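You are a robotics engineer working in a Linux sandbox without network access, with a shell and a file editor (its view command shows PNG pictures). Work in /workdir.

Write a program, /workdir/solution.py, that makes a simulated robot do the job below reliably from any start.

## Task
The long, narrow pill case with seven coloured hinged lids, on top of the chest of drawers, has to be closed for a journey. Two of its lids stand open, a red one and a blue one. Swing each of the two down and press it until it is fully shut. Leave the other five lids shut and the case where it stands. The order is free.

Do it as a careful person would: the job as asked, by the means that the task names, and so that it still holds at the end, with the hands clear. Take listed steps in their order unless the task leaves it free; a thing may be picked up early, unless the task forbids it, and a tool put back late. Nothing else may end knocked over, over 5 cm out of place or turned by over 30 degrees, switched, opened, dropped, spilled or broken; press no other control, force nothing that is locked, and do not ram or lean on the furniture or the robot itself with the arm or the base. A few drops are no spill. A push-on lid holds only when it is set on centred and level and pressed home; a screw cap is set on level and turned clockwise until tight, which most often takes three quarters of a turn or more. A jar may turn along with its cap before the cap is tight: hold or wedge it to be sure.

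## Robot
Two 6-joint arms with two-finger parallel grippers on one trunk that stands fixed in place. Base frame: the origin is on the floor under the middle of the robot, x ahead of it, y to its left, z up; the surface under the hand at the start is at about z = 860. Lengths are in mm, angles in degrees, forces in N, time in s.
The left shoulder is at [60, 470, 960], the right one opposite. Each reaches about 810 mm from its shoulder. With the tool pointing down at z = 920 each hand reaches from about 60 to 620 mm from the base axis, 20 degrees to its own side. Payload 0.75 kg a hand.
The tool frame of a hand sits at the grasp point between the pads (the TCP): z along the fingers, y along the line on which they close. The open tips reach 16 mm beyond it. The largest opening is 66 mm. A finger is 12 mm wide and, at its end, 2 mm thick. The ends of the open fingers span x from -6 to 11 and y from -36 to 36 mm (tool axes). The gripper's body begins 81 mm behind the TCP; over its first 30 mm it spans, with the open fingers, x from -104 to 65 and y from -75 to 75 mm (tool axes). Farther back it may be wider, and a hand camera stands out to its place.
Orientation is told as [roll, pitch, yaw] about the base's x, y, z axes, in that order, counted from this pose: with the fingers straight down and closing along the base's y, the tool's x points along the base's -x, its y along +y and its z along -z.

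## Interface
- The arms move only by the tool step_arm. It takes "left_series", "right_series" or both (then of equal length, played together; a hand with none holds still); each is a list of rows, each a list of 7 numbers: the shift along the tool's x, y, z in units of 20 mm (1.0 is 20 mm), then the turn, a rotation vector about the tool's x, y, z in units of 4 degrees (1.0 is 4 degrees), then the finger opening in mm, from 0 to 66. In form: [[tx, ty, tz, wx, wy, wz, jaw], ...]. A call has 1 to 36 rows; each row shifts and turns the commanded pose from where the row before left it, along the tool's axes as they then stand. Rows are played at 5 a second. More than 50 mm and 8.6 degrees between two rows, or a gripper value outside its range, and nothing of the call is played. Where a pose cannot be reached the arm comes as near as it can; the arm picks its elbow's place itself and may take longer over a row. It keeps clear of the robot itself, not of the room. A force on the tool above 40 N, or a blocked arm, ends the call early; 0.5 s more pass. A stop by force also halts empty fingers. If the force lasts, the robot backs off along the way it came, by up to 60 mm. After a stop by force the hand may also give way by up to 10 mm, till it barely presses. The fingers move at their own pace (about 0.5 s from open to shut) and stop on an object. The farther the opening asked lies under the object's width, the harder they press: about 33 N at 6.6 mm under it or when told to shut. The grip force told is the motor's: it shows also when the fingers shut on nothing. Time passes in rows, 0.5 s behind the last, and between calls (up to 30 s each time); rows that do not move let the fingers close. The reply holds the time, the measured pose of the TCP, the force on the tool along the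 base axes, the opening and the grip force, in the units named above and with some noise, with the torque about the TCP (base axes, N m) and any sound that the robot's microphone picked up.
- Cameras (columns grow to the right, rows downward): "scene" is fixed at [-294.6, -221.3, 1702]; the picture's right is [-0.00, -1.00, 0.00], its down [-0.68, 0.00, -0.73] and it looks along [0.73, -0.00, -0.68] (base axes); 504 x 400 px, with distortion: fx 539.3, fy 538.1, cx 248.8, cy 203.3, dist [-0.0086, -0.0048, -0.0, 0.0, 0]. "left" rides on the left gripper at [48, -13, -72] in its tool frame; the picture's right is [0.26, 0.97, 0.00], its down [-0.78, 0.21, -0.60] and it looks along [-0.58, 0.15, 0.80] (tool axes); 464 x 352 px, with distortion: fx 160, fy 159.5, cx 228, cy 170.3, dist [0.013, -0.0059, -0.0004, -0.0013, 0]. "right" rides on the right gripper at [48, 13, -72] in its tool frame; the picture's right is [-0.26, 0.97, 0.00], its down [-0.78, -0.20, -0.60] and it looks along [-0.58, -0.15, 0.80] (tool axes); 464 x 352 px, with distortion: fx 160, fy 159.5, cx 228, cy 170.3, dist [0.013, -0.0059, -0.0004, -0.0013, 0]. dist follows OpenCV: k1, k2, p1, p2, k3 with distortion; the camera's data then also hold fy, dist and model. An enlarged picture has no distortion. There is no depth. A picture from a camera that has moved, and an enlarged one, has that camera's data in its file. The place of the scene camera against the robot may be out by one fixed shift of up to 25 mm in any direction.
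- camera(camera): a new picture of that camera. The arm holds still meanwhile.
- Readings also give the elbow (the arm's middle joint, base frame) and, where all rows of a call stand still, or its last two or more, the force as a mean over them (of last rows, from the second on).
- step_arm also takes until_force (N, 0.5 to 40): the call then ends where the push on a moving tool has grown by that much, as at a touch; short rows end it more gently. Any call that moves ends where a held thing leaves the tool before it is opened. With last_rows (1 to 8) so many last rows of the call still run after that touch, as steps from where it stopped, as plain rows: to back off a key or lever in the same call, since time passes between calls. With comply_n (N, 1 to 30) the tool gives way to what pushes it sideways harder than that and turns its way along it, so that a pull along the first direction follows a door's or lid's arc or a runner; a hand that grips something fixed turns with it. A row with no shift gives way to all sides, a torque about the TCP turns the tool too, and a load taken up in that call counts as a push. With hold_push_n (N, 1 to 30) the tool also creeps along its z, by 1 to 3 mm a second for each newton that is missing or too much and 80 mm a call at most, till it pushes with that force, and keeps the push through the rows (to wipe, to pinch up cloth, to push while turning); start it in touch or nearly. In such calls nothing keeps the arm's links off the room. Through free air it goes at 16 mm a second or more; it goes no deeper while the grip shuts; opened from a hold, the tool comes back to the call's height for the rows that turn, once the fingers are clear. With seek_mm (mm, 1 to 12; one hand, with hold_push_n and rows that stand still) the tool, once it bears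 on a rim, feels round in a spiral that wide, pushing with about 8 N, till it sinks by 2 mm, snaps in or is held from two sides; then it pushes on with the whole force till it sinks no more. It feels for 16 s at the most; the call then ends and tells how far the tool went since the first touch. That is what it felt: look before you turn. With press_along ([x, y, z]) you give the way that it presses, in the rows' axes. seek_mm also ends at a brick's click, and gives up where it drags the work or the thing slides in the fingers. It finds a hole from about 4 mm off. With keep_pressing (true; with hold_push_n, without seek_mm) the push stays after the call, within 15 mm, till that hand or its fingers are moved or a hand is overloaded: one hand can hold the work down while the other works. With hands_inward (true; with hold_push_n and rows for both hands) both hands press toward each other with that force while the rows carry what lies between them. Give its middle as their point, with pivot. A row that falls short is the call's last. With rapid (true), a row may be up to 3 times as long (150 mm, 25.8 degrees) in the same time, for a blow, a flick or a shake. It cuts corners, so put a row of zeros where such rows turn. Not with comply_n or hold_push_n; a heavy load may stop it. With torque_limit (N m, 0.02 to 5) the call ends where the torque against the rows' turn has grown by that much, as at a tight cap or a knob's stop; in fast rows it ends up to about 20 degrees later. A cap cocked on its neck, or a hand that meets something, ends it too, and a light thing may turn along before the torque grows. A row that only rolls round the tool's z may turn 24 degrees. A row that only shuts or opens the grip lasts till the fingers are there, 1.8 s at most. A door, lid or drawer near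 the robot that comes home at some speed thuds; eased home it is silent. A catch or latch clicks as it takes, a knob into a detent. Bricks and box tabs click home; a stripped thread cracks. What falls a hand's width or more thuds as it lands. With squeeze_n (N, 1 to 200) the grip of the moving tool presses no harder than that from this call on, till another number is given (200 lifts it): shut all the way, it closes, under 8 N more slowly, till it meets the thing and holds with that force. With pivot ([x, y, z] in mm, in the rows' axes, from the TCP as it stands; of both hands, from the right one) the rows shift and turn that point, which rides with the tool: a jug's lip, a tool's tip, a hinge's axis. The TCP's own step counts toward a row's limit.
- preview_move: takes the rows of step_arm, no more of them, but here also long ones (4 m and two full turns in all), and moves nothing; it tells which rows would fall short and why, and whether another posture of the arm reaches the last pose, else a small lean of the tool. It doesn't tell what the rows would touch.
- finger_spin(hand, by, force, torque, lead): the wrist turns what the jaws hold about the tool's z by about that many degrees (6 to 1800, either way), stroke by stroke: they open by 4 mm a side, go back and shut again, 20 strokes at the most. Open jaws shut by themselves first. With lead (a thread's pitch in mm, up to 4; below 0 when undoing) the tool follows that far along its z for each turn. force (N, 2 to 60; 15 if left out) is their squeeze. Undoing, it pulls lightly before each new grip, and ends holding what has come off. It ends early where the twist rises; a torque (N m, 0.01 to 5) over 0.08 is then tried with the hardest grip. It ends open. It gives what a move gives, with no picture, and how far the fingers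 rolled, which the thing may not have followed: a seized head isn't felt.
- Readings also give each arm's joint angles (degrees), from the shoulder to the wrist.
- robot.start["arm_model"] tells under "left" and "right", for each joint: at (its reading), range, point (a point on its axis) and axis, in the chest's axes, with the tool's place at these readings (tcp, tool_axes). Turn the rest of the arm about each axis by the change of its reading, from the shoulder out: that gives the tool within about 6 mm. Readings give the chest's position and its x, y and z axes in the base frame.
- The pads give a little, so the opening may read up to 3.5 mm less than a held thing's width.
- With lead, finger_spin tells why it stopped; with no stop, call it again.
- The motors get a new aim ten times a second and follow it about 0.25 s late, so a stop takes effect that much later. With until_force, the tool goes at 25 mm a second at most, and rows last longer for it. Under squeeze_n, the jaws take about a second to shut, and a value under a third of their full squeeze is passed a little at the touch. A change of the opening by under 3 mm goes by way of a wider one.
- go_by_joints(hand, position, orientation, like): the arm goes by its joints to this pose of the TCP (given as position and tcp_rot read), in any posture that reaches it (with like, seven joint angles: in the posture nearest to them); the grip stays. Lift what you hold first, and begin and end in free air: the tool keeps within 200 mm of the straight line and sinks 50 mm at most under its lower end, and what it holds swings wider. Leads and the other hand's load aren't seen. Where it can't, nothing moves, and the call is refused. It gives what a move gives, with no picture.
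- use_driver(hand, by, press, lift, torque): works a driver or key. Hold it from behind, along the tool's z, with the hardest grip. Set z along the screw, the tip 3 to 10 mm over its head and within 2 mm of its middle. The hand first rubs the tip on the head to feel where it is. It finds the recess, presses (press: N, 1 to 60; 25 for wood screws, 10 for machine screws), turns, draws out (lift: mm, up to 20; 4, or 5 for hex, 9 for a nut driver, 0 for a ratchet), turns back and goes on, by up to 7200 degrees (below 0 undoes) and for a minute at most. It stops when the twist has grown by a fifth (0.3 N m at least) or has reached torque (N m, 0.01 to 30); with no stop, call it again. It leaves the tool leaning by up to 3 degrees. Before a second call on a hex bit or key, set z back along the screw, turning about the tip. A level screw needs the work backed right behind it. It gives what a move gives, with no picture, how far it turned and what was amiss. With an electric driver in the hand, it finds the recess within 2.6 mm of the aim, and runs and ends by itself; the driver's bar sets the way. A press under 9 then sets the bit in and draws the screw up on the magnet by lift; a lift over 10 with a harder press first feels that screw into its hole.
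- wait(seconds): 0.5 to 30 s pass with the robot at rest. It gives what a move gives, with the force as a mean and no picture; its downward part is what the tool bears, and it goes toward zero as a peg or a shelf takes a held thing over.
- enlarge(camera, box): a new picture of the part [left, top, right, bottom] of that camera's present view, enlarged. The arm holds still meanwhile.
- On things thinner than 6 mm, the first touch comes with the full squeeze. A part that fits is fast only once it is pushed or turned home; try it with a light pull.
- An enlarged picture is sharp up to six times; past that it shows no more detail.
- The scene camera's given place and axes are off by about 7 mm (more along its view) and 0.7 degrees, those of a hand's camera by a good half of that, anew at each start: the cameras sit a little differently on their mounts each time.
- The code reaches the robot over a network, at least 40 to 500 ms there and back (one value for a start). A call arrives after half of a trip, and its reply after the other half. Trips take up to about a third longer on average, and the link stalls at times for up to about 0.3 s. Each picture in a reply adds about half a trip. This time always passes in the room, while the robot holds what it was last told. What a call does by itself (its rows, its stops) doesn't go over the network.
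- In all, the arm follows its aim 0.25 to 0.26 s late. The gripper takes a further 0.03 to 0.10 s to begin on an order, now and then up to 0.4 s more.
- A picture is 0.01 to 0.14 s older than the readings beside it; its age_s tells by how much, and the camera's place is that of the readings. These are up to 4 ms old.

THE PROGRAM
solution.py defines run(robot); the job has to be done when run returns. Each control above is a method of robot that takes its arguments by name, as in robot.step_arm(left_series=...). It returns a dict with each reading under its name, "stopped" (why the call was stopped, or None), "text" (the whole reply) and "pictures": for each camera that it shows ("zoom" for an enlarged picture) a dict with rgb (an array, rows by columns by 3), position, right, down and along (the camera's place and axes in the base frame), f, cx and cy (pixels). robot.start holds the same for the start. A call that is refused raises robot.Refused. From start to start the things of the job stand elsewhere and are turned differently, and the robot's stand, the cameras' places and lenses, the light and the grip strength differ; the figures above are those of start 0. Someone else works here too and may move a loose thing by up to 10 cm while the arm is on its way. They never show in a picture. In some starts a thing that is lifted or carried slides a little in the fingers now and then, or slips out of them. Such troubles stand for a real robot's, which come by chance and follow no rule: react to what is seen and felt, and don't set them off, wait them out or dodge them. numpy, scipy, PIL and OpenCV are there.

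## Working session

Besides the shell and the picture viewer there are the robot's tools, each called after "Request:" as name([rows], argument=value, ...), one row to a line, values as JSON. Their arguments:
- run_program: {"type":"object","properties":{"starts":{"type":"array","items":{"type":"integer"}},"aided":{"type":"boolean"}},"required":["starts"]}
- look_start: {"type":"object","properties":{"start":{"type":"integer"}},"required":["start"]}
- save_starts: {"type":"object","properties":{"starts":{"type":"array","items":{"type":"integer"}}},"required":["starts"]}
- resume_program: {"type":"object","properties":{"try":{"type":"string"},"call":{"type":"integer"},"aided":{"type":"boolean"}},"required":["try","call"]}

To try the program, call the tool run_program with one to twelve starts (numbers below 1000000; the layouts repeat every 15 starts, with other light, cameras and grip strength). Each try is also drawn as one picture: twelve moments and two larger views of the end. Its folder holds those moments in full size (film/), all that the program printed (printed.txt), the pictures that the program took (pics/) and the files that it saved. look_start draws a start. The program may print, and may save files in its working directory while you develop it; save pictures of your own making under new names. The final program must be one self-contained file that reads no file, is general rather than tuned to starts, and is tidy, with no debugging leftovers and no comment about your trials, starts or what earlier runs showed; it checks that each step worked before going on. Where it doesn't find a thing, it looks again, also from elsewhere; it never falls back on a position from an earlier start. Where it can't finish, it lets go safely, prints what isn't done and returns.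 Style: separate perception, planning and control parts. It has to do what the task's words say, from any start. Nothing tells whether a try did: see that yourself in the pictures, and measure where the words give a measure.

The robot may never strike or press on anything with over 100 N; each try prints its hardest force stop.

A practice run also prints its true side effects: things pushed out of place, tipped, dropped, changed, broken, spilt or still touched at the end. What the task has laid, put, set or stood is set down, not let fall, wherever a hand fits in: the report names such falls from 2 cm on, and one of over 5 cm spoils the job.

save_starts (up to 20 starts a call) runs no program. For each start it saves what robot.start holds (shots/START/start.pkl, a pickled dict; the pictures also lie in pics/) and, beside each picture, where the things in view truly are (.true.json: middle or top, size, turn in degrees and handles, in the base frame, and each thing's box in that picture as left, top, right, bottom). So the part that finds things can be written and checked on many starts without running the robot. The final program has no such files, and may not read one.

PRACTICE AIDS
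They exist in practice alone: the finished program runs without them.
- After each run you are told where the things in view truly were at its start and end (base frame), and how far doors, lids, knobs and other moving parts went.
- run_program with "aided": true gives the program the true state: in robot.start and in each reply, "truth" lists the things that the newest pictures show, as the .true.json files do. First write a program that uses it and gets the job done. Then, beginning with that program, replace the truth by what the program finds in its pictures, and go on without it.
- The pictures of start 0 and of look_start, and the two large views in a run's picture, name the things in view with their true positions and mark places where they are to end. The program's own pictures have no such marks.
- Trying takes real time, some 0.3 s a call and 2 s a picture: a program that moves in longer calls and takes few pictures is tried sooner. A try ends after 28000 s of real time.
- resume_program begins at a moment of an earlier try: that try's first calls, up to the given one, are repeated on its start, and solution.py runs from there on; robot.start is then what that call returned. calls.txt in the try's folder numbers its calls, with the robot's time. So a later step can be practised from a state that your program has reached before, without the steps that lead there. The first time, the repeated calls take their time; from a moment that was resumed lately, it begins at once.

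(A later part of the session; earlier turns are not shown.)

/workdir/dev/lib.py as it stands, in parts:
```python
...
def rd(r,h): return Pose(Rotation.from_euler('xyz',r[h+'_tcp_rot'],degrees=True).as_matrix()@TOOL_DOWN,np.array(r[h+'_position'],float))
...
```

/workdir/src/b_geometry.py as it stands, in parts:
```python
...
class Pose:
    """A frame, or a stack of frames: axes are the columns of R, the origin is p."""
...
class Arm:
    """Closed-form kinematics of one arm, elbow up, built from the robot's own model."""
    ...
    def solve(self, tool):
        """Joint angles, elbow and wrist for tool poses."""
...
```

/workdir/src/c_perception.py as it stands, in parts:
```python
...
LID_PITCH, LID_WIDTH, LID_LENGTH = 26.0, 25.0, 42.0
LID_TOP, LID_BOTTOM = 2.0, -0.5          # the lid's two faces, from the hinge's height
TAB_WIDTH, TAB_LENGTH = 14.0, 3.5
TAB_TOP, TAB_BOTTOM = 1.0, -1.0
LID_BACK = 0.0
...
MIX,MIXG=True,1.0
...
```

```bash
cd /workdir; ls; ls src dev runs; cat src/a_head.py src/b_geometry.py
```

```text
dev
pics
runs
shots
solution.py
src
start0
dev:
exp1.py
exp_base.py
kin.py
lib.py
t1.py
t2.py
t3.py

runs:
002_start12
003_start1
004_start0
005_start2
006_start12
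006_start7

src:
a_head.py
b_geometry.py
c_perception.py
"""Shut the two open lids of a weekly pill case.

The hand cameras find the case and map the free space round it.  For each open lid a
posture is chosen that keeps the arm clear of the things nearby; the shut fingers go
down behind the lid, swing it over its hinge and press it home.  Lengths are in mm.
"""
from dataclasses import dataclass

import cv2
import numpy as np
from scipy import ndimage
from scipy.spatial.transform import Rotation

UP = np.array([0.0, 0.0, 1.0])
TOOL_DOWN = np.diag([-1.0, 1.0, -1.0])   # tool axes at roll = pitch = yaw = 0
SURFACE_Z = 860.0                        # top of the chest of drawers


# ======================================================================================
# Geometry: poses, the arm and the hand
# ======================================================================================

def unit(v):
    return v / np.maximum(np.linalg.norm(v, axis=-1, keepdims=True), 1e-9)


def dot(a, b):
    return np.sum(a * b, axis=-1)


def turn_z(angle):
    return Rotation.from_rotvec(np.multiply.outer(angle, UP)).as_matrix()


def wrap(angle):
    return (angle + np.pi) % (2 * np.pi) - np.pi


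@dataclass
class Pose:
    """A frame, or a stack of frames: axes are the columns of R, the origin is p."""
    R: np.ndarray
    p: np.ndarray

    def __matmul__(self, other):
        return Pose(self.R @ other.R, self.p + (self.R @ other.p[..., None])[..., 0])

    def __getitem__(self, index):
        return Pose(self.R[index], self.p[index])

    def inverse(self):
        Rt = np.swapaxes(self.R, -1, -2)
        return Pose(Rt, -(Rt @ self.p[..., None])[..., 0])

    def place(self, points):
        """Points given in this frame, told in the parent frame."""
        return points @ np.swapaxes(self.R, -1, -2) + self.p[..., None, :]

    def shifted(self, shift):
        return Pose(self.R, self.p + shift)


def attitude(direction, yaw):
    """Tool axes for fingers that point along direction, turned by yaw about it."""
    axis = np.cross(-UP, direction)
    tilt = np.arctan2(np.linalg.norm(axis, axis=-1), -direction[..., 2])
    lean = Rotation.from_rotvec(unit(axis) * tilt[..., None]).as_matrix()
    return lean @ turn_z(yaw) @ TOOL_DOWN


def yaw_of(R):
    """The yaw that attitude() takes to give these axes."""
    flat = attitude(R[..., 2], np.zeros(R.shape[:-2]))
    return np.arctan2(dot(R[..., 1], flat[..., 0]), dot(R[..., 1], flat[..., 1]))


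FINGERTIP = np.array([2.5, 0.0, 16.0])   # middle of the shut fingers' end, tool axes
FINGER_LENGTH = 71.0                     # from the end to the widest place
FINGER_END = np.array([5.5, 2.0])        # half sizes of the shut pair along x and y ...
FINGER_ROOT = np.array([27.0, 26.0])     # ... and at its widest place
JAW_OPEN = 66.0


def finger_corners(back, jaw=0.0):
    """Corners of the fingers' cross-section, that far back from their end."""
    half = FINGER_END + (FINGER_ROOT - FINGER_END) * min(back / FINGER_LENGTH, 1.0)
    return np.array([FINGERTIP + [sx * half[0], sy * (half[1] + jaw / 2), -back]
                     for sx in (-1, 1) for sy in (-1, 1)])


def hand_spheres(side, jaw):
    """Centres (tool axes) and radii of balls that together cover the hand."""
    balls = []
    for back in (3, 12, 22, 34, 46, 58, 71, 85):
        radius = 2.0 + 0.12 * back
        for corner in finger_corners(back, jaw):
            inward = np.sign(corner - FINGERTIP) * [0.7 * radius, 0.7 * radius, 0]
            balls.append([*(corner - inward), radius])
    for y in np.linspace(-66, 66, 7):                                # the fingers' rail
        balls += [[x, y, -89, 17] for x in (-24, -5, 14)]
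    balls.append([55, -14 * side, -85, 14])                          # hand camera
    balls += [[-14, 0, -120, 35], [-52, 0, -130, 20]]                # motor and bracket
    balls += [[x, y, z, 21] for x, z in ((-77, -123), (-96, -116)) for y in (-11, 11)]
    balls += [[0, 0, z, 38] for z in (-150, -175, -200)]             # wrist
    balls = np.array(balls)
    return balls[:, :3], balls[:, 3]


class Arm:
    """Closed-form kinematics of one arm, elbow up, built from the robot's own model."""

    STRETCH_RESERVE = 14.0
    LINK_RADIUS = 34.0

    def __init__(self, name, start):
        model = start["arm_model"][name]
        points = np.array(model["point"])
        self.name = name
        self.side = 1 if name == "left" else -1
        self.shoulder = np.array(start["chest position"]) + points[1]
        self.upper = np.linalg.norm(points[3] - points[1])
        self.fore = np.linalg.norm(points[5] - points[3])
        self.hand = np.linalg.norm(np.array(model["tcp"]) - points[5])
        moving = [0, 1, 3, 4, 5, 6]
        tool = Pose(np.array(model["tool_axes"]).T, np.array(start["chest position"]) + model["tcp"])
        zero = np.radians(model["at"])[moving] - self.solve(tool)[0]
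        zero[[0, 3, 4, 5]] = 0.0
        self.limits = np.radians(model["range"])[moving] - zero[:, None]
        self.limits[4, 0] = 0.15       # the wrist stays bent one way, off its singular posture

    def solve(self, tool):
        """Joint angles, elbow and wrist for tool poses."""
        along = tool.R[..., 2]
        wrist = tool.p - self.hand * along
        span = wrist - self.shoulder
        length = np.linalg.norm(span, axis=-1)
        outward = unit(span * [1, 1, 0])
        opening = (self.upper ** 2 + length ** 2 - self.fore ** 2) / (2 * self.upper * length)
        rise = np.arcsin(span[..., 2] / length) + np.arccos(np.clip(opening, -1, 1))
        upper = np.cos(rise)[..., None] * outward + np.sin(rise)[..., None] * UP
        elbow = self.shoulder + self.upper * upper
        fore = unit(wrist - elbow)
        hinge, bend = np.cross(UP, outward), unit(np.cross(fore, along))
        joints = np.stack([
            np.arctan2(outward[..., 1], outward[..., 0]),
            np.pi / 2 - rise,
            np.arccos(np.clip(dot(upper, fore), -1, 1)),
            np.arctan2(dot(np.cross(hinge, bend), fore), dot(hinge, bend)),
            np.arccos(np.clip(dot(fore, along), -1, 1)),
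            np.arctan2(dot(np.cross(bend, tool.R[..., 1]), along), dot(bend, tool.R[..., 1])),
        ], axis=-1)
        return joints, elbow, wrist

    def reaches(self, tool, reserve=1.0):
        """Whether poses lie within the arm's stretch and its joints' ranges, with a reserve."""
        joints, _, wrist = self.solve(tool)
        margin = reserve * np.radians([10, 4, 4, 20, 6, 20])
        inside = (joints > self.limits[:, 0] + margin) & (joints < self.limits[:, 1] - margin)
        stretch = np.linalg.norm(wrist - self.shoulder, axis=-1)
        longest = self.upper + self.fore - max(reserve * self.STRETCH_RESERVE, 3.0)
        return inside.all(axis=-1) & (stretch < longest) & (stretch > 200)

    def spheres(self, tool, jaw):
        """Centres (base frame) and radii of balls that cover the hand and the forearm."""
        centres, radii = hand_spheres(self.side, jaw)
        _, elbow, wrist = self.solve(tool)
        share = np.linspace(0.1, 1.0, 9)[:, None]
        forearm = wrist[..., None, :] + share * (elbow - wrist)[..., None, :]
        return (np.concatenate([tool.place(centres), forearm], axis=-2),
                np.concatenate([radii, np.full(len(share), self.LINK_RADIUS)]))

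    def path(self, start, end, step=30.0, turn=np.radians(7)):
        """Poses along the straight way, rolling the way round that the last joint allows."""
        joints = self.solve(start)[0], self.solve(end)[0]
        roll = (joints[1][0] - joints[1][5]) - (joints[0][0] - joints[0][5])
        yaw = yaw_of(start.R)
        roll += wrap(yaw_of(end.R) - yaw - roll)
        lean = np.arccos(np.clip(start.R[:, 2] @ end.R[:, 2], -1, 1))
        count = int(np.ceil(max(np.linalg.norm(end.p - start.p) / step,
                                1.1 * np.hypot(roll, lean) / turn, 1)))
        share = np.arange(1, count + 1) / count
        along = unit(start.R[:, 2] + share[:, None] * (end.R[:, 2] - start.R[:, 2]))
        return Pose(attitude(along, yaw + share * roll), start.p + share[:, None] * (end.p - start.p))
```

```bash
cd /workdir; cat src/c_perception.py; cat dev/lib.py; cat dev/exp1.py
```

```text
# ======================================================================================
# Perception: pictures, the pill case, the fingertips and the free space
# ======================================================================================

# The case's frame has its origin on the surface under the case's middle, x along the
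# row from the red lid to the purple one, y toward the hinges and z up.
LID_NAMES = ("red", "orange", "yellow", "green", "blue", "indigo", "purple")
LID_HUES = (0, 28, 47, 125, 198, 249, 296)
LID_SATURATIONS = (0.60, 0.68, 0.62, 0.35, 0.40, 0.35, 0.35)    # at a lid's rim
HUE_RANGES = ((-14, 13), (-11, 9), (-10, 16), (-35, 30), (-25, 22), (-22, 21), (-24, 30))
TASK_LIDS = (0, 4)
OTHER_LIDS = (1, 2, 3, 5, 6)
LID_PITCH, LID_WIDTH, LID_LENGTH = 26.0, 25.0, 42.0
LID_TOP, LID_BOTTOM = 2.0, -0.5          # the lid's two faces, from the hinge's height
TAB_WIDTH, TAB_LENGTH = 14.0, 3.5
TAB_TOP, TAB_BOTTOM = 1.0, -1.0
LID_BACK = 0.0
HINGE_Y, HINGE_Z = 21.0, 23.0
LID_WIDEST = np.radians(125)
MIX,MIXG=True,1.0
WOOD = np.array([1.0, 0.745, 0.49])      # the surface's colour under neutral light


def lid_frame(lid, angle):
    """A lid's frame in the case's: origin on the hinge, the lid lies along -y."""
    return Pose(Rotation.from_rotvec([-angle, 0, 0]).as_matrix(),
                np.array([(lid - 3) * LID_PITCH, HINGE_Y, HINGE_Z]))


def box_corners(xs, ys, zs):
    return np.array([[x, y, z] for x in xs for y in ys for z in zs], float)


LID_BOX = box_corners((-LID_WIDTH / 2, LID_WIDTH / 2), (-LID_LENGTH, 0), (LID_BOTTOM, LID_TOP))
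CASE_BOX = box_corners((-92, 92), (-21, 21), (0, HINGE_Z + LID_BOTTOM))
CASE_OUTLINE = np.vstack([box_corners((-92, 92), (-25, 21), (0, 25)),
                          box_corners((-92, 40), (38,), (66,))])


def ramp(value, low, high):
    return np.clip((value - low) / (high - low), 0, 1)


def sample(image, pixels):
    """The image's values at pixels (..., 2); zero outside it."""
    flat = np.nan_to_num(pixels.reshape(-1, 2), nan=-9.0)
    values = ndimage.map_coordinates(image, [flat[:, 1], flat[:, 0]], order=1, prefilter=False)
    return values.reshape(pixels.shape[:-1])


class Picture:
    """One picture, with its camera's pose as the robot tells it."""

    def __init__(self, data, balance=None):
        self.rgb = np.asarray(data["rgb"], np.float32)
        self.size = np.array(self.rgb.shape[1::-1])
        self.focal = np.array([data["f"], data.get("fy", data["f"])])
        self.centre = np.array([data["cx"], data["cy"]])
        self.distortion = np.asarray(data.get("dist", np.zeros(5)), float)
        axes = np.stack([data["right"], data["down"], data["along"]], axis=1)
        self.camera = Pose(Rotation.from_matrix(axes).as_matrix(), np.array(data["position"], float))
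        self.balance = self.white_balance() if balance is None else balance
        smooth = cv2.GaussianBlur(self.rgb, (0, 0), 0.6) * self.balance
        self.hue, self.saturation, self.value = cv2.split(cv2.cvtColor(smooth, cv2.COLOR_RGB2HSV))

    def white_balance(self):
        """Gains that give the wood in view its usual colour."""
        r, g, b = np.log(cv2.blur(self.rgb, (5, 5))[::3, ::3].reshape(-1, 3).T + 1)
        wood = (r - g > 0.2) & (r - g < 0.45) & (g - b > 0.27) & (g - b < 0.65) & (g > np.log(30))
        if wood.sum() < 200:
            return np.ones(3, np.float32)
        seen = np.exp([np.median((r - g)[wood]), 0.0, np.median((b - g)[wood])])
        return (WOOD / WOOD[1] / seen).astype(np.float32)

    def project(self, points, camera=None):
        """Pixels of points in the camera's parent frame; NaN for those far out of view."""
        local = (camera or self.camera).inverse().place(points.reshape(-1, 3))
        x, y = (local[:, :2] / np.maximum(local[:, 2:], 1e-6)).T
        r2 = np.where(x * x + y * y < 4.0, x * x + y * y, np.nan)
        k1, k2, p1, p2, k3 = self.distortion
        radial = 1 + r2 * (k1 + r2 * (k2 + r2 * k3))
        bent = np.stack([x * radial + 2 * p1 * x * y + p2 * (r2 + 2 * x * x),
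                         y * radial + p1 * (r2 + 2 * y * y) + 2 * p2 * x * y], axis=-1)
        return (bent * self.focal + self.centre).reshape(points.shape[:-1] + (2,))

    def inside(self, pixels, margin=0.0):
        return ((pixels >= margin) & (pixels <= self.size - 1 - margin)).all(axis=-1)

    def lid_colour(self, lid):
        """How much each pixel has that lid's colour, from 0 to 1."""
        off = (self.hue - LID_HUES[lid] + 180) % 360 - 180
        low, high = HUE_RANGES[lid]
        rim = LID_SATURATIONS[lid]
        return (ramp(off, low - 3, low + 3) * ramp(-off, -high - 3, -high + 3)
                * ramp(self.saturation, rim - 0.1, rim + 0.1) * ramp(self.value, 22, 36))


def spot_case(picture):
    """Rough pose of the case from the row of its shut lids' colours, or None."""
    cell = 3.0
    xs, ys = np.arange(150, 800, cell), np.arange(-600, 600, cell)
    level = np.stack(np.meshgrid(xs, ys, [SURFACE_Z + HINGE_Z], indexing="ij"), axis=-1)[:, :, 0]
    pixels = picture.project(level)
    maps = {}
    for lid in OTHER_LIDS:
        colour = cv2.morphologyEx(sample(picture.lid_colour(lid), pixels), cv2.MORPH_CLOSE, np.ones((5, 5)))
        maps[lid] = np.sqrt(cv2.GaussianBlur(colour, (0, 0), 11 / cell))
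    near = cv2.dilate((maps[3] + maps[2] + maps[5] > 0.45).astype(np.uint8), np.ones((37, 37), np.uint8))
    places = np.argwhere(near[::2, ::2]) * 2
    if not len(places):
        return None
    best_score, best = 2.3, None
    for yaw in np.radians(np.arange(0, 360, 4)):
        row = np.array([np.cos(yaw), np.sin(yaw)]) * LID_PITCH / cell
        score = 0.0
        for lid in OTHER_LIDS:
            i, j = np.clip(np.rint(places + (lid - 3) * row), 0, [len(xs) - 1, len(ys) - 1]).astype(int).T
            score = score + maps[lid][i, j]
        if score.max() > best_score:
            i, j = places[score.argmax()]
            best_score, best = score.max(), Pose(turn_z(yaw), np.array([xs[i], ys[j], SURFACE_Z]))
    return best


def lid_rim(lid, angles, eye):
    """Points on a lid's outline as seen from eye, and their outward ways (lid's frame)."""
    half, tab = LID_WIDTH / 2, TAB_WIDTH / 2
    along = -np.linspace(4, LID_LENGTH - 4, 8)
    rim = [(side * half, y, side, 0) for side in (-1, 1) for y in along]
    rim += [(x, LID_BACK, 0, 1) for x in np.linspace(-9, 9, 7)]
    rim += [(x, -LID_LENGTH - TAB_LENGTH, 0, -1) for x in np.linspace(2.5 - tab, tab - 2.5, 5)]
    rim += [(side * (half + tab) / 2, -LID_LENGTH, 0, -1) for side in (-1, 1)]
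    rim = np.array(rim)
    points = np.column_stack([rim[:, :2], np.zeros(len(rim))])
    outward = np.column_stack([rim[:, 2:], np.zeros(len(rim))])
    sight = lid_frame(lid, angles[lid]).inverse().place(eye[None])[0] - points
    flank_shows = dot(sight, outward) > 0
    for side in (-1, 1):                   # a neighbour level with it covers the flank
        if 0 <= lid + side < 7 and abs(angles[lid + side] - angles[lid]) < 0.1:
            flank_shows &= outward[:, 0] != side
    on_tab = points[:, 1] < -LID_LENGTH
    points[:, 2] = np.where(flank_shows == (sight[:, 2] > 0),
                            np.where(on_tab, TAB_BOTTOM, LID_BOTTOM), np.where(on_tab, TAB_TOP, LID_TOP))
    return points, outward


def blocked(points, eye, corners):
    """Whether the lines from points to eye pass through a box that lies along the axes."""
    way = eye - points
    way = np.where(np.abs(way) < 1e-9, 1e-9, way)
    ends = (np.stack([corners.min(axis=0), corners.max(axis=0)])[:, None] - points) / way
    return np.maximum(ends.min(axis=0).max(axis=1), 0.004) < np.minimum(ends.max(axis=0).min(axis=1), 1)


def hidden_by_case(points, eye, angles, own_lid):
    """Whether the case's body or another lid hides these points (case's frame)."""
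    hidden = blocked(points, eye, CASE_BOX * [0.99, 0.95, 0.97])
    for lid, angle in enumerate(angles):
        if lid != own_lid and angle > 0.1:
            into = lid_frame(lid, angle).inverse()
            hidden |= blocked(into.place(points), into.place(eye[None])[0], LID_BOX * [1.15, 1.12, 2])
    return hidden


@dataclass
class Sighting:
    """The case as one picture shows it."""
    picture: Picture
    case: Pose             # in the base frame, going by the camera's told pose
    angles: np.ndarray     # how far each lid stands open
    support: np.ndarray    # share of each lid's outline that was found
    spread: np.ndarray     # uncertainty of each lid's angle

    @property
    def camera(self):
        """The camera in the case's frame."""
        return self.case.inverse() @ self.picture.camera

    def levelled(self):
        """The case's pose once the camera is turned so that the case lies flat."""
        up = self.case.R[:, 2]
        axis = np.cross(up, UP)
        level = Rotation.from_rotvec(unit(axis) * np.arctan2(np.linalg.norm(axis), up[2])).as_matrix()
        eye = self.picture.camera.p
        return Pose(level @ self.case.R, eye + level @ (self.case.p - eye))


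class CaseFitter:
    """Fits the case's pose and its lids' angles to the outlines of the lids' colours."""

    def __init__(self, picture):
        self.picture = picture
        self.plain_colours = [picture.lid_colour(lid) for lid in range(7)]
        self.colours = list(self.plain_colours)
        self.finger = (picture.value < 0.42 * np.percentile(picture.value, 80)) & (picture.saturation < 0.3)
        self.finger = self.finger.astype(np.float32)

    def fit(self, guess, leeway, tilt_leeway=np.radians(4)):
        """leeway (mm) and tilt_leeway tell how far the guess may be out."""
        case, angles = guess, np.zeros(7)
        sigma = np.array([max(leeway, 3.0)] * 3 + [tilt_leeway] * 3 + [1.0, 1.0]) * 1.5
        for lid in OTHER_LIDS:
            self.colours[lid] = self.without_lettering(case, lid, leeway)
        stages = [(r, OTHER_LIDS) for r in (20, 14, 9, 6, 4) if r < 2 * leeway or r == 4]
        stages += [(r, range(7)) for r in (4, 3, 2.5)]
        searched = False
        for reach, lids in stages:
            if len(lids) == 7 and not searched:
                for lid in TASK_LIDS:
                    angles[lid] = self.best_angle(case, lid)
                searched = True
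            edges = self.find_edges(case, angles, lids, reach)
            if len(edges[0]) < 12:
                return None
            for _ in range(3):
                case, angles, misfit, spread = self.improve(guess, sigma, case, angles, edges, reach)
        support = np.bincount(edges[0][np.abs(misfit) < 1.0], minlength=7) / 30.0
        return Sighting(self.picture, case, angles, support, spread)

    def without_lettering(self, case, lid, leeway):
        """A shut lid's colour near its expected place, with the white letters filled in."""
        picture, colour = self.picture, self.plain_colours[lid]
        corners = (case @ lid_frame(lid, 0)).place(LID_BOX)
        pixels = picture.project(corners)
        if not np.isfinite(pixels).all():
            return np.zeros_like(colour)
        scale = picture.focal[0] / ((corners.mean(axis=0) - picture.camera.p) @ picture.camera.R[:, 2])
        outside = np.ones(colour.shape, np.uint8)
        cv2.fillConvexPoly(outside, cv2.convexHull(np.rint(pixels).astype(np.int32)), 0)
        distance = cv2.distanceTransform(outside, cv2.DIST_L2, 3) / scale
        colour = colour * (distance < 6 + 1.5 * leeway)
        gap = np.ones((2 * int(1.5 * scale + 0.7) + 1,) * 2, np.uint8)
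        count, labels = cv2.connectedComponents(cv2.dilate((colour > 0.5).astype(np.uint8), gap))
        if count < 2:
            return colour
        share = np.bincount(labels.ravel(), (colour / (1 + distance)).ravel())[1:]
        patch = cv2.findNonZero(((labels == 1 + share.argmax()) & (colour > 0.5)).astype(np.uint8))
        filled = cv2.fillConvexPoly(np.zeros(colour.shape, np.uint8), cv2.convexHull(patch), 1)
        core = cv2.distanceTransform(filled, cv2.DIST_L2, 3) > max(1.8 * scale, 1.2)
        return np.maximum(colour * (labels == 1 + share.argmax()), core).astype(np.float32)

    def best_angle(self, case, lid):
        """The opening at which the lid's outline holds the most of its colour."""
        colour = self.colours[lid]
        places = np.array([[x, -y, 0.8] for x in np.linspace(-10.5, 10.5, 6) for y in np.linspace(2, 41, 14)])
        trials = np.radians(np.arange(0, 127, 2.0))
        pixels = np.stack([self.picture.project((case @ lid_frame(lid, a)).place(places)) for a in trials])
        covered = sample(colour, pixels).mean(axis=1)
        length = np.linalg.norm(pixels[:, 13] - pixels[:, 0], axis=-1)
        across = np.linalg.norm(pixels[:, 77] - pixels[:, 7], axis=-1)
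        extent = np.nan_to_num(np.sqrt(length * across))
        return trials[np.argmax((covered - 0.3) * extent)]

    def find_edges(self, case, angles, lids, reach):
        """Look across the expected outlines, reach mm either way, for where each colour ends."""
        picture = self.picture
        eye = case.inverse().place(picture.camera.p[None])[0]
        found = []
        for lid in lids:
            points, outward = lid_rim(lid, angles, eye)
            frame = lid_frame(lid, angles[lid])
            free = ~hidden_by_case(frame.place(points), eye, angles, lid)
            placed = (case @ frame).place
            pixels = picture.project(placed(points))
            tangent = unit(picture.project(placed(points + np.cross(UP, outward))) - pixels)
            step = picture.project(placed(points + outward)) - pixels
            normal = tangent[:, ::-1] * [1, -1]
            normal *= np.sign(dot(normal, step))[:, None]
            scale = picture.focal[0] / ((placed(points) - picture.camera.p) @ picture.camera.R[:, 2])
            offsets = np.arange(-reach - 2.0, reach + 3.01, 0.25)
            line = pixels[:, None] + (offsets * scale[:, None])[..., None] * normal[:, None]
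            profile = np.cumsum(sample(self.colours[lid], line), axis=1)
            inner = (profile[:, 6:-12] - profile[:, :-18]) / 6
            outer = (profile[:, 18:] - profile[:, 6:-12]) / 12
            where = offsets[6:-12] + 0.125
            contrast = inner - outer
            pick = np.argmax(contrast * (1 - 0.3 * (where / reach) ** 2), axis=1)
            edge = pixels + (where[pick] * scale)[:, None] * normal
            if reach <= 3 and MIX:
                edge = self.sharpen(edge, normal, scale)
            beyond = edge + 1.5 * scale[:, None] * normal
            good = (free & (contrast[np.arange(len(pick)), pick] > 0.3) & (np.abs(where[pick]) < reach)
                    & picture.inside(beyond, 2) & (sample(self.finger, beyond) < 0.5))
            found.append([x[good] for x in (np.full(len(points), lid), points, edge, normal / scale[:, None])])
        return [np.concatenate(part) for part in zip(*found)]

    def sharpen(self, edge, normal, scale):
        """Move edge points to where the colour is half way between its two sides."""
        window = np.maximum(1.2 * scale, 2.0)
        line = edge[:, None] + (np.linspace(-1, 1, 13) * window[:, None])[..., None] * normal[:, None]
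        colour = np.stack([sample(self.picture.rgb[..., c], line) for c in range(3)], axis=-1)
        colour -= colour.mean(axis=-1, keepdims=True) * MIXG
        change = (colour[:, 0] - colour[:, -1])[:, None]
        share = dot(colour - colour[:, -1:], change) / np.maximum(dot(change, change), 1.0)
        return edge + ((2 * np.clip(share, 0, 1).mean(axis=1) - 1) * window)[:, None] * normal

    def improve(self, guess, sigma, case, angles, edges, reach):
        """One robust Gauss-Newton step; also gives the misfits (mm) and the angles' spread."""
        lids, points, pixels, normals = edges

        def moved(change):
            opened = angles.copy()
            opened[list(TASK_LIDS)] += change[6:]
            return case @ Pose(Rotation.from_rotvec(change[3:6]).as_matrix(), change[:3]), opened

        def misfit(change):
            pose, opened = moved(change)
            frames = Pose(Rotation.from_rotvec(np.outer(-opened, [1, 0, 0])).as_matrix(),
                          np.array([lid_frame(lid, 0).p for lid in range(7)]))[lids]
            placed = pose.place(frames.place(points[:, None])[:, 0])
            return np.nan_to_num(dot(self.picture.project(placed) - pixels, normals))

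        nudges = np.diag([0.1] * 3 + [1e-3] * 5)
        now = misfit(np.zeros(8))
        slopes = np.stack([(misfit(n) - now) / n.sum() for n in nudges], axis=1)
        weight = (3.0 / reach) ** 2 / (1 + (now / (0.3 * reach)) ** 2)
        drift = guess.inverse() @ case
        drift = np.concatenate([drift.p, Rotation.from_matrix(drift.R).as_rotvec(), [0, 0]])
        stiffness = slopes.T @ (weight[:, None] * slopes) + np.diag(sigma ** -2)
        change = -np.linalg.solve(stiffness, slopes.T @ (weight * now) + drift / sigma ** 2)
        spread = np.zeros(7)
        spread[list(TASK_LIDS)] = np.sqrt(np.diag(np.linalg.inv(stiffness))[6:])
        return *moved(change), misfit(change), spread
import sys,pickle,json,glob,os,time
import numpy as np
np.set_printoptions(precision=1,suppress=True,linewidth=200)
for _f in sorted(glob.glob('/workdir/src/*.py')): exec(compile(open(_f).read(),_f,'exec'))
LAY={0:(449,-209,-50.6),1:(459,-188,-21.6),2:(419,-98,102.1),3:(542,-63,-14.4),4:(453,-140,147.4),5:(483,-198,4.5),6:(441,-165,-175),7:(371,-104,3.4),8:(487,-124,-10.4),9:(403,-50,10.2),10:(400,-81,-179.5),11:(494,-169,177.1),12:(536,-162,-68.8),13:(422,-124,-134.7)}
def truecase(s):
    x,y,a=LAY[s%15]; return Pose(turn_z(np.radians(a)),np.array([x,y,860.]))
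def rd(r,h): return Pose(Rotation.from_euler('xyz',r[h+'_tcp_rot'],degrees=True).as_matrix()@TOOL_DOWN,np.array(r[h+'_position'],float))
def rv(R): return np.degrees(Rotation.from_matrix(R).as_rotvec())
def fitim(im,W=464,H=352):
    k=min(W/im.shape[1],H/im.shape[0]); im=cv2.resize(im,None,fx=k,fy=k); o=np.zeros((H,W,3),'u1'); o[:im.shape[0],:im.shape[1]]=im[:H,:W]; return o
def mont(ims,fn='/workdir/pics/m0.png',n=4,W=464,H=352):
    ims=[fitim(i,W,H) for i in ims]
    while len(ims)%n: ims.append(ims[0]*0)
    cv2.imwrite(fn,np.vstack([np.hstack(ims[i:i+n]) for i in range(0,len(ims),n)]))
def draw(s,txt='',crop=True):
    p=s.picture; k=3; im=cv2.resize(p.rgb[:,:,::-1].astype('u1'),None,fx=k,fy=k,interpolation=cv2.INTER_CUBIC)
    for l in range(7):
        pts,_=lid_rim(l,s.angles,s.camera.p)
        for u in p.project((s.case@lid_frame(l,s.angles[l])).place(pts)):
            if np.isfinite(u).all(): cv2.circle(im,tuple(((u+.5)*k-.5).round().astype(int)),2,(255,255,255),-1)
    if crop:
        u=p.project(s.case.place(CASE_OUTLINE))*k; a=np.maximum(np.nanmin(u,0)-20,0).astype(int); b=(np.nanmax(u,0)+20).astype(int)
        if (b-a>10).all() and (a<im.shape[1::-1]).all(): im=im[a[1]:b[1],a[0]:b[0]]
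    im=fitim(im); cv2.putText(im,txt,(3,18),0,.55,(0,255,255),1); return im

import pickle
def rd(r,h): return Pose(Rotation.from_euler('xyz',r[h+'_tcp_rot'],degrees=True).as_matrix()@TOOL_DOWN,np.array(r[h+'_position'],float))
def run(robot):
    st=robot.start; L=[('start',st,None)]
    arms={h:Arm(h,st) for h in('left','right')}
    cmd={h:rd(st,h) for h in arms}; last={h:st for h in arms}
    def go(h,P,jaw=66):
        path=arms[h].path(cmd[h],P); rows=[]; c=cmd[h]
        for i in range(len(path.p)):
            s=c.inverse()@path[i]; c=path[i]
            rows.append([*(s.p/20),*(np.degrees(Rotation.from_matrix(s.R).as_rotvec())/4),jaw])
        rows+=[[0]*6+[jaw]]*2
        cmd[h]=P
        while rows:
            r=robot.step_arm(**{h+'_series':rows[:36]}); rows=rows[36:]
            if 'out of reach' in r['text'] or r['stopped']:
                print('SHORT',r['stopped'],[l for l in r['text'].split('\n') if 'reach' in l]); cmd[h]=rd(r,h); break
        last[h]=r; L.append(('go',r,(h,P.R,P.p)))
    T={x['name']:x for x in st['truth']['things']} if isinstance(st['truth'],dict) else {x['name']:x for x in st['truth']}
    m,f=[np.array(T[k]['pivot']) for k in('Monday lid','Friday lid')] if 'Monday lid' in T and 'Friday lid' in T else (None,None)
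    if 'pill box' in T:
        c=np.array(T['pill box']['centre']); a=np.radians(T['pill box']['yaw'])
    else:
        ex=unit(f-m); a=np.arctan2(ex[1],ex[0]); c=m+ex*78-21*np.cross(UP,ex)-12*UP
    case=Pose(turn_z(a),c)
    corners=case.place(np.array([[x,y,z] for x in(-95,95) for y,z in((-25,-11),(-25,13),(21,-11),(38,56))]))
    def shot(h,tag):
        r=robot.camera(camera=h); L.append((tag,r,(h,last.get(h)))); pic=r['pictures'][h]
        d=corners-pic['position']; z=d@pic['along']
        u=pic['cx']+pic['f']*(d@pic['right'])/z; v=pic['cy']+pic['f']*(d@pic['down'])/z
        H,W=pic['rgb'].shape[:2]; pad=25
        box=[int(max(0,u.min()-pad)),int(max(0,v.min()-pad)),int(min(W,u.max()+pad)),int(min(H,v.max()+pad))]
        if box[2]-box[0]>10 and box[3]-box[1]>10:
            L.append((tag+'_zoom',robot.enlarge(camera=h,box=box),(h,last.get(h))))
    mounts={}
    for h in arms:
        p=st['pictures'][h]; mounts[h]=cmd[h].inverse()@Pose(np.stack([p['right'],p['down'],p['along']],1),p['position'])
    def station(h,wish,zs=(1135,1160,1190),minz=1115,jaw=66,xmax=1e9):
        g=np.stack(np.meshgrid(np.arange(200,620,25.),np.arange(-450,250,25.),zs),-1).reshape(-1,3)
        g=g[np.linalg.norm(g[:,:2]-wish[:2],axis=1)<200]
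        rng=np.random.default_rng(0); n=30000
        p=g[rng.integers(len(g),size=n)]
        d=unit(unit(c-p)+rng.normal(size=(n,3))*.35); P=Pose(attitude(d,rng.uniform(-np.pi,np.pi,n)),p)
        P=P[arms[h].reaches(P)&(d[:,2]<-.6)]
        C=P@mounts[h]; q=C.inverse().place(corners); u=q[...,0]/q[...,2]*160+228; v=q[...,1]/q[...,2]*160+170
        ok=((u>60)&(u<404)&(v>25)&(v<125)&(q[...,2]>0)).all(1)
        P=P[ok]; C=C[ok]
        s,rad=arms[h].spheres(P,jaw); ok=((s[...,2]-rad).min(1)>minz)&((s[...,0]+rad).max(1)<xmax); P=P[ok]; C=C[ok]
        if not len(P.p): print('no station'); return None
        j=arms[h].solve(P)[0]; j0=arms[h].solve(cmd[h])[0]
        cost=np.linalg.norm(C.p-wish,axis=1)+10*np.abs(j[:,5]-j0[5])
        i=cost.argmin(); print(h,np.round(wish-c),np.round(C.p[i]-c),np.round(np.degrees(j[i])),len(cost)); return P[i]
    for h in arms:
        P=cmd[h]; out=unit((arms[h].shoulder-P.p)*[1,1,0])
        r=np.linalg.norm((arms[h].shoulder-P.p)[:2])
        go(h,Pose(P.R,np.array([*(P.p+out*max(0,r-400))[:2],1140])))
    go('right',Pose(TOOL_DOWN,np.array([300,-470,1140.])))
    for o in([0,220,330],):
        P=station('left',c+o)
        if P is not None: go('left',P); shot('left','survey')
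    go('left',Pose(TOOL_DOWN,np.array([250,350,1140.])))
    shot('scene','survey')
    for o in([20,-200,330],[-200,0,330],[0,150,330],[100,0,330]):
        P=station('right',c+o)
        if P is not None: go('right',P); shot('right','survey')
    P=station('right',c+[-100,0,330]); go('right',P,0); shot('right','shut')
    P=station('right',c+[-120,40,170],zs=(1000,1020,1040),minz=980,jaw=0,xmax=520)
    if P is not None:
        go('right',Pose(P.R,np.array([*P.p[:2],1130])) if arms['right'].reaches(Pose(P.R,np.array([*P.p[:2],1130]))) else Pose(P.R,np.array([*P.p[:2],1090])),0)
        go('right',P,0); shot('right','close')
    pickle.dump((L,case.R,case.p),open('log.pkl','wb'))
```

```bash
cd /workdir; python - <<'E'
import re
s=open('src/c_perception.py').read()
s=s.replace("LID_PITCH, LID_WIDTH, LID_LENGTH = 26.0, 25.0, 42.0","LID_PITCH, LID_WIDTH, LID_LENGTH = 26.0, 24.0, 42.0")
s=s.replace("LID_TOP, LID_BOTTOM = 2.0, -0.5          #","LID_TOP, LID_BOTTOM = 1.75, 0.0          #")
s=s.replace("TAB_WIDTH, TAB_LENGTH = 14.0, 3.5\nTAB_TOP, TAB_BOTTOM = 1.0, -1.0\nLID_BACK = 0.0\n","TAB_WIDTH, TAB_LENGTH, TAB_BOTTOM = 14.0, 3.4, -0.6\n")
s=s.replace("MIX,MIXG=True,1.0\n","")
s=s.replace("(x, LID_BACK, 0, 1)","(x, 0, 0, 1)")
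s=s.replace("""np.where(flank_shows == (sight[:, 2] > 0),
                            np.where(on_tab, TAB_BOTTOM, LID_BOTTOM), np.where(on_tab, TAB_TOP, LID_TOP))""","""np.where(flank_shows == (sight[:, 2] > 0), np.where(on_tab, TAB_BOTTOM, LID_BOTTOM), LID_TOP)""")
s=s.replace("if reach <= 3 and MIX:","if reach <= 3:").replace(" * MIXG","")
open('src/c_perception.py','w').write(s)
E
cat dev/t1.py; python - <<'E'
import json
d=json.load(open('/workdir/shots/9/pics/000_scene.true.json'))
d=d['things'] if isinstance(d,dict) else d
for x in d: print({k:v for k,v in x.items() if k!='box'})
E
ls shots/9/pics runs/005_start2
```

```text
exec(open('/workdir/dev/lib.py').read())
ims=[]
for s in(12,7):
    L,_,_=pickle.load(open(f'/workdir/runs/006_start{s}/log.pkl','rb')); T=truecase(s)
    for t,r,c in L[1:]:
        for k,d in r.get('pictures',{}).items():
            t0=time.time()
            if k!='zoom':
                P=Picture(d); g=spot_case(P); full=P
            else: P=Picture(d,full.balance)
            if g is None: print(s,t,'no spot'); continue
            S=CaseFitter(P).fit(g,12)
            if S is None: print('nofit'); continue
            tc=T@S.camera  # true camera
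            if k=='zoom':
                print(s,c[0][0],t[:5],'dpos',tc.p-P.camera.p,'drot',rv(tc.R@P.camera.R.T),'cam',rv(P.camera.R.T@tc.R),'ang',np.degrees(S.angles[[0,4]]),np.degrees(S.spread[[0,4]]),S.support,round(time.time()-t0,1))
                ims.append(draw(S,f'{s} {t}'))
            else: print('            dpos',tc.p-P.camera.p,'drot',rv(tc.R@P.camera.R.T),np.degrees(S.angles[[0,4]]))
mont(ims[2:8]+ims[10:])
{'name': 'Monday lid', 'centre': [321.0, -35.0, 904.0], 'handles': [[320.0, -29.0, 925.0]], 'moves': 'turns', 'axis': [-0.98, -0.18, 0.0], 'pivot': [323.0, -43.0, 883.0], 'now': 110.0, 'shut_open': [0.0, 125.0]}
{'name': 'Friday lid', 'centre': [423.0, -17.0, 904.0], 'handles': [[422.0, -10.0, 925.0]], 'moves': 'turns', 'axis': [-0.98, -0.18, 0.0], 'pivot': [425.0, -25.0, 883.0], 'now': 110.0, 'shut_open': [0.0, 125.0]}
{'name': 'teacup', 'centre': [390.0, -330.0, 891.0], 'size': [112.0, 86.0, 62.0], 'yaw': -110.0, 'tilt': 0, 'foot_top_z': [860.0, 922.0], 'handles': [[372.0, -379.0, 900.0]]}
{'name': 'Tuesday lid', 'centre': [352.0, -60.0, 884.0], 'handles': [[356.0, -82.0, 883.0]], 'moves': 'turns', 'axis': [-0.98, -0.18, 0.0], 'pivot': [348.0, -39.0, 883.0], 'now': -0.0, 'shut_open': [0.0, 125.0]}
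{'name': 'Wednesday lid', 'centre': [378.0, -56.0, 884.0], 'handles': [[381.0, -77.0, 883.0]], 'moves': 'turns', 'axis': [-0.98, -0.18, 0.0], 'pivot': [374.0, -34.0, 883.0], 'now': -0.0, 'shut_open': [0.0, 125.0]}
{'name': 'Thursday lid', 'centre': [403.0, -51.0, 884.0], 'handles': [[407.0, -73.0, 883.0]], 'moves': 'turns', 'axis': [-0.98, -0.18, 0.0], 'pivot': [399.0, -29.0, 883.0], 'now': -0.0, 'shut_open': [0.0, 125.0]}
{'name': 'Monday tablet', 'centre': [326.0, -64.0, 866.0], 'size': [10.0, 10.0, 4.0], 'yaw': 18.0, 'tilt': 0, 'foot_top_z': [864.0, 868.0]}
{'name': 'pill box', 'centre': [403.0, -50.0, 871.0], 'size': [184.0, 42.0, 22.0], 'yaw': 10.0, 'tilt': 0, 'foot_top_z': [860.0, 882.0]}
{'name': 'mug', 'centre': [410.0, 80.0, 907.0], 'size': [116.0, 78.0, 95.0], 'yaw': -70.0, 'tilt': 0, 'foot_top_z': [860.0, 955.0], 'handles': [[428.0, 30.0, 915.0]]}
{'name': 'Saturday lid', 'centre': [454.0, -42.0, 884.0], 'handles': [[458.0, -63.0, 883.0]], 'moves': 'turns', 'axis': [-0.98, -0.18, 0.0], 'pivot': [450.0, -20.0, 883.0], 'now': -0.0, 'shut_open': [0.0, 125.0]}
{'name': 'Friday tablet', 'centre': [429.0, -45.0, 866.0], 'size': [10.0, 10.0, 4.0], 'yaw': 18.0, 'tilt': 0, 'foot_top_z': [864.0, 868.0]}
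{'name': 'Sunday lid', 'centre': [480.0, -37.0, 884.0], 'handles': [[484.0, -59.0, 883.0]], 'moves': 'turns', 'axis': [-0.98, -0.18, 0.0], 'pivot': [476.0, -16.0, 883.0], 'now': -0.0, 'shut_open': [0.0, 125.0]}
{'name': 'water bottle', 'centre': [570.0, -310.0, 966.0], 'size': [64.0, 64.0, 213.0], 'yaw': -90.0, 'tilt': 0, 'foot_top_z': [860.0, 1073.0]}
{'name': 'lid', 'centre': [640.0, -150.0, 967.0], 'size': [82.0, 82.0, 18.0], 'yaw': -90.0, 'tilt': 0, 'foot_top_z': [958.0, 976.0]}
{'name': 'tea tin', 'centre': [640.0, -150.0, 916.0], 'size': [74.0, 74.0, 113.0], 'yaw': -90.0, 'tilt': 0, 'foot_top_z': [860.0, 973.0]}
{'name': 'teaspoon', 'centre': [350.0, 250.0, 867.0], 'size': [140.0, 29.0, 14.0], 'yaw': 100.0, 'tilt': 0, 'foot_top_z': [860.0, 874.0], 'handles': [[353.0, 231.0, 867.0]]}
runs/005_start2:
calls.txt
film
film.png
log.pkl
pics
printed.txt
solution.py

shots/9/pics:
000_left.json
000_left.png
000_left.true.json
000_right.json
000_right.png
000_right.true.json
000_scene.json
000_scene.png
000_scene.true.json
```

```bash
cd /workdir; python - <<'E'
exec(open('dev/lib.py').read())
L=pickle.load(open('runs/005_start2/log.pkl','rb'))
print(type(L),len(L))
for e in (L[0] if isinstance(L,tuple) else L)[:4]:
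    print([type(x) if not isinstance(x,str) else x for x in e], [x for x in e if not isinstance(x,dict)])
L,R,p=pickle.load(open('runs/006_start12/log.pkl','rb'))
for i,e in enumerate(L): print(i,e[0],e[2][0] if e[2] else None, end=' | ')
E
```

```text
<class 'list'> 133
['start', <class 'dict'>, <class 'NoneType'>] ['start', None]
['go', <class 'dict'>, <class 'tuple'>] ['go', ('left', array([ 150.,  200., 1100.]), array([[-1.,  0.,  0.],
       [ 0.,  1.,  0.],
       [ 0.,  0., -1.]]))]
['go', <class 'dict'>, <class 'tuple'>] ['go', ('left', array([ 300.,  700., 1150.]), array([[-1.,  0.,  0.],
       [ 0.,  1.,  0.],
       [ 0.,  0., -1.]]))]
['go', <class 'dict'>, <class 'tuple'>] ['go', ('right', array([ 400., -130., 1130.]), array([[-0.7, -0.1,  0.7],
       [ 0.1,  1. ,  0.2],
       [-0.7,  0.2, -0.7]]))]
0 start None | 1 go left | 2 go right | 3 go right | 4 go left | 5 survey left | 6 survey_zoom left | 7 go left | 8 survey scene | 9 survey_zoom scene | 10 go right | 11 survey right | 12 survey_zoom right | 13 go right | 14 survey right | 15 survey_zoom right | 16 go right | 17 survey right | 18 survey_zoom right | 19 go right | 20 survey right | 21 survey_zoom right | 22 go right | 23 shut right | 24 shut_zoom right | 25 go right | 26 go right | 27 close right | 28 close_zoom right | 
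```

```bash
cd /workdir; python - <<'E'
exec(open('dev/lib.py').read())
L=pickle.load(open('runs/005_start2/log.pkl','rb'))
A=Arm('right',L[0][1]); prev=None; n=0
for t,r,c in L[1:]:
    if t!='go' or c[0]!='right': continue
    qc=np.degrees(A.solve(Pose(c[2],c[1]))[0]); qm=np.degrees(A.solve(rd(r,'right'))[0])
    if prev is not None and n<75:
        print(n,c[1],'err',rd(r,'right').p-c[1],'dq',qm-prev,'lead',np.array2string(qc-qm,precision=2))
    prev=qm; n+=1
E
```

```text
1 [ 467.7  -41.6 1029.4] err [-0.3 -2.3  3.1] dq [  5.7  25.2   6.4 -73.9  -4.9  96.1] lead [ 0.13  0.73 -0.44 -0.26  0.35  0.4 ]
2 [ 467.7  -41.6 1029.4] err [ 0.3 -1.5  1.4] dq [  0.    0.4  -0.3   0.1   0.1 -44.7] lead [ 0.12  0.37 -0.16 -0.35  0.25  0.06]
3 [ 467.7  -41.6 1029.4] err [ 0.5 -1.1  1.5] dq [  0.    0.1  -0.2   0.3   0.  -45.2] lead [ 0.09  0.28  0.07 -0.61  0.2   0.21]
4 [ 467.7  -41.6 1029.4] err [ 0.7 -0.7  0.8] dq [ 0.   0.1 -0.1 -0.   0.  -0.1] lead [ 0.08  0.14  0.17 -0.59  0.18  0.26]
5 [ 467.7  -41.6 1029.4] err [ 0.4 -0.2  1.8] dq [  0.1   0.   -0.1  -0.3   0.2 -44.8] lead [ 0.01  0.09  0.23 -0.34 -0.07  0.03]
6 [ 467.7  -41.6 1029.4] err [ 0.4 -0.   1.2] dq [ -0.    0.   -0.    0.1  -0.1 -45.2] lead [ 0.01  0.05  0.25 -0.39  0.01  0.23]
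7 [ 467.7  -41.6 1029.4] err [0.2 0.3 0.4] dq [-0.  -0.   0.2 -0.2 -0.2 89.7] lead [ 0.03  0.05  0.09 -0.15  0.19  0.51]
8 [ 400. -130. 1130.] err [  1.    4.5 -13.6] dq [ -5.3 -24.7  -5.4  73.2   4.   -5.8] lead [-0.23 -1.5  -0.19  0.09  0.04  0.13]
9 [ 380. -150. 1100.] err [-1.7  0.3  1.3] dq [-10.9  18.9 -34.7  32.8  48.  -20.1] lead [-0.24  0.56 -0.63  0.15  0.48 -0.2 ]
10 [ 380. -130. 1020.] err [-1.5 -0.1  7.1] dq [  1.6   0.7  13.3   0.3 -14.    1.6] lead [-0.07  0.55  0.5  -0.13 -0.62 -0.07]
11 [ 480.  -80. 1030.] err [-2.3 -1.8  1.3] dq [ -3.5   8.7 -12.5  -1.3 -16.3 -53.3] lead [ 0.04  0.01  0.43 -0.21 -1.26 -0.06]
```

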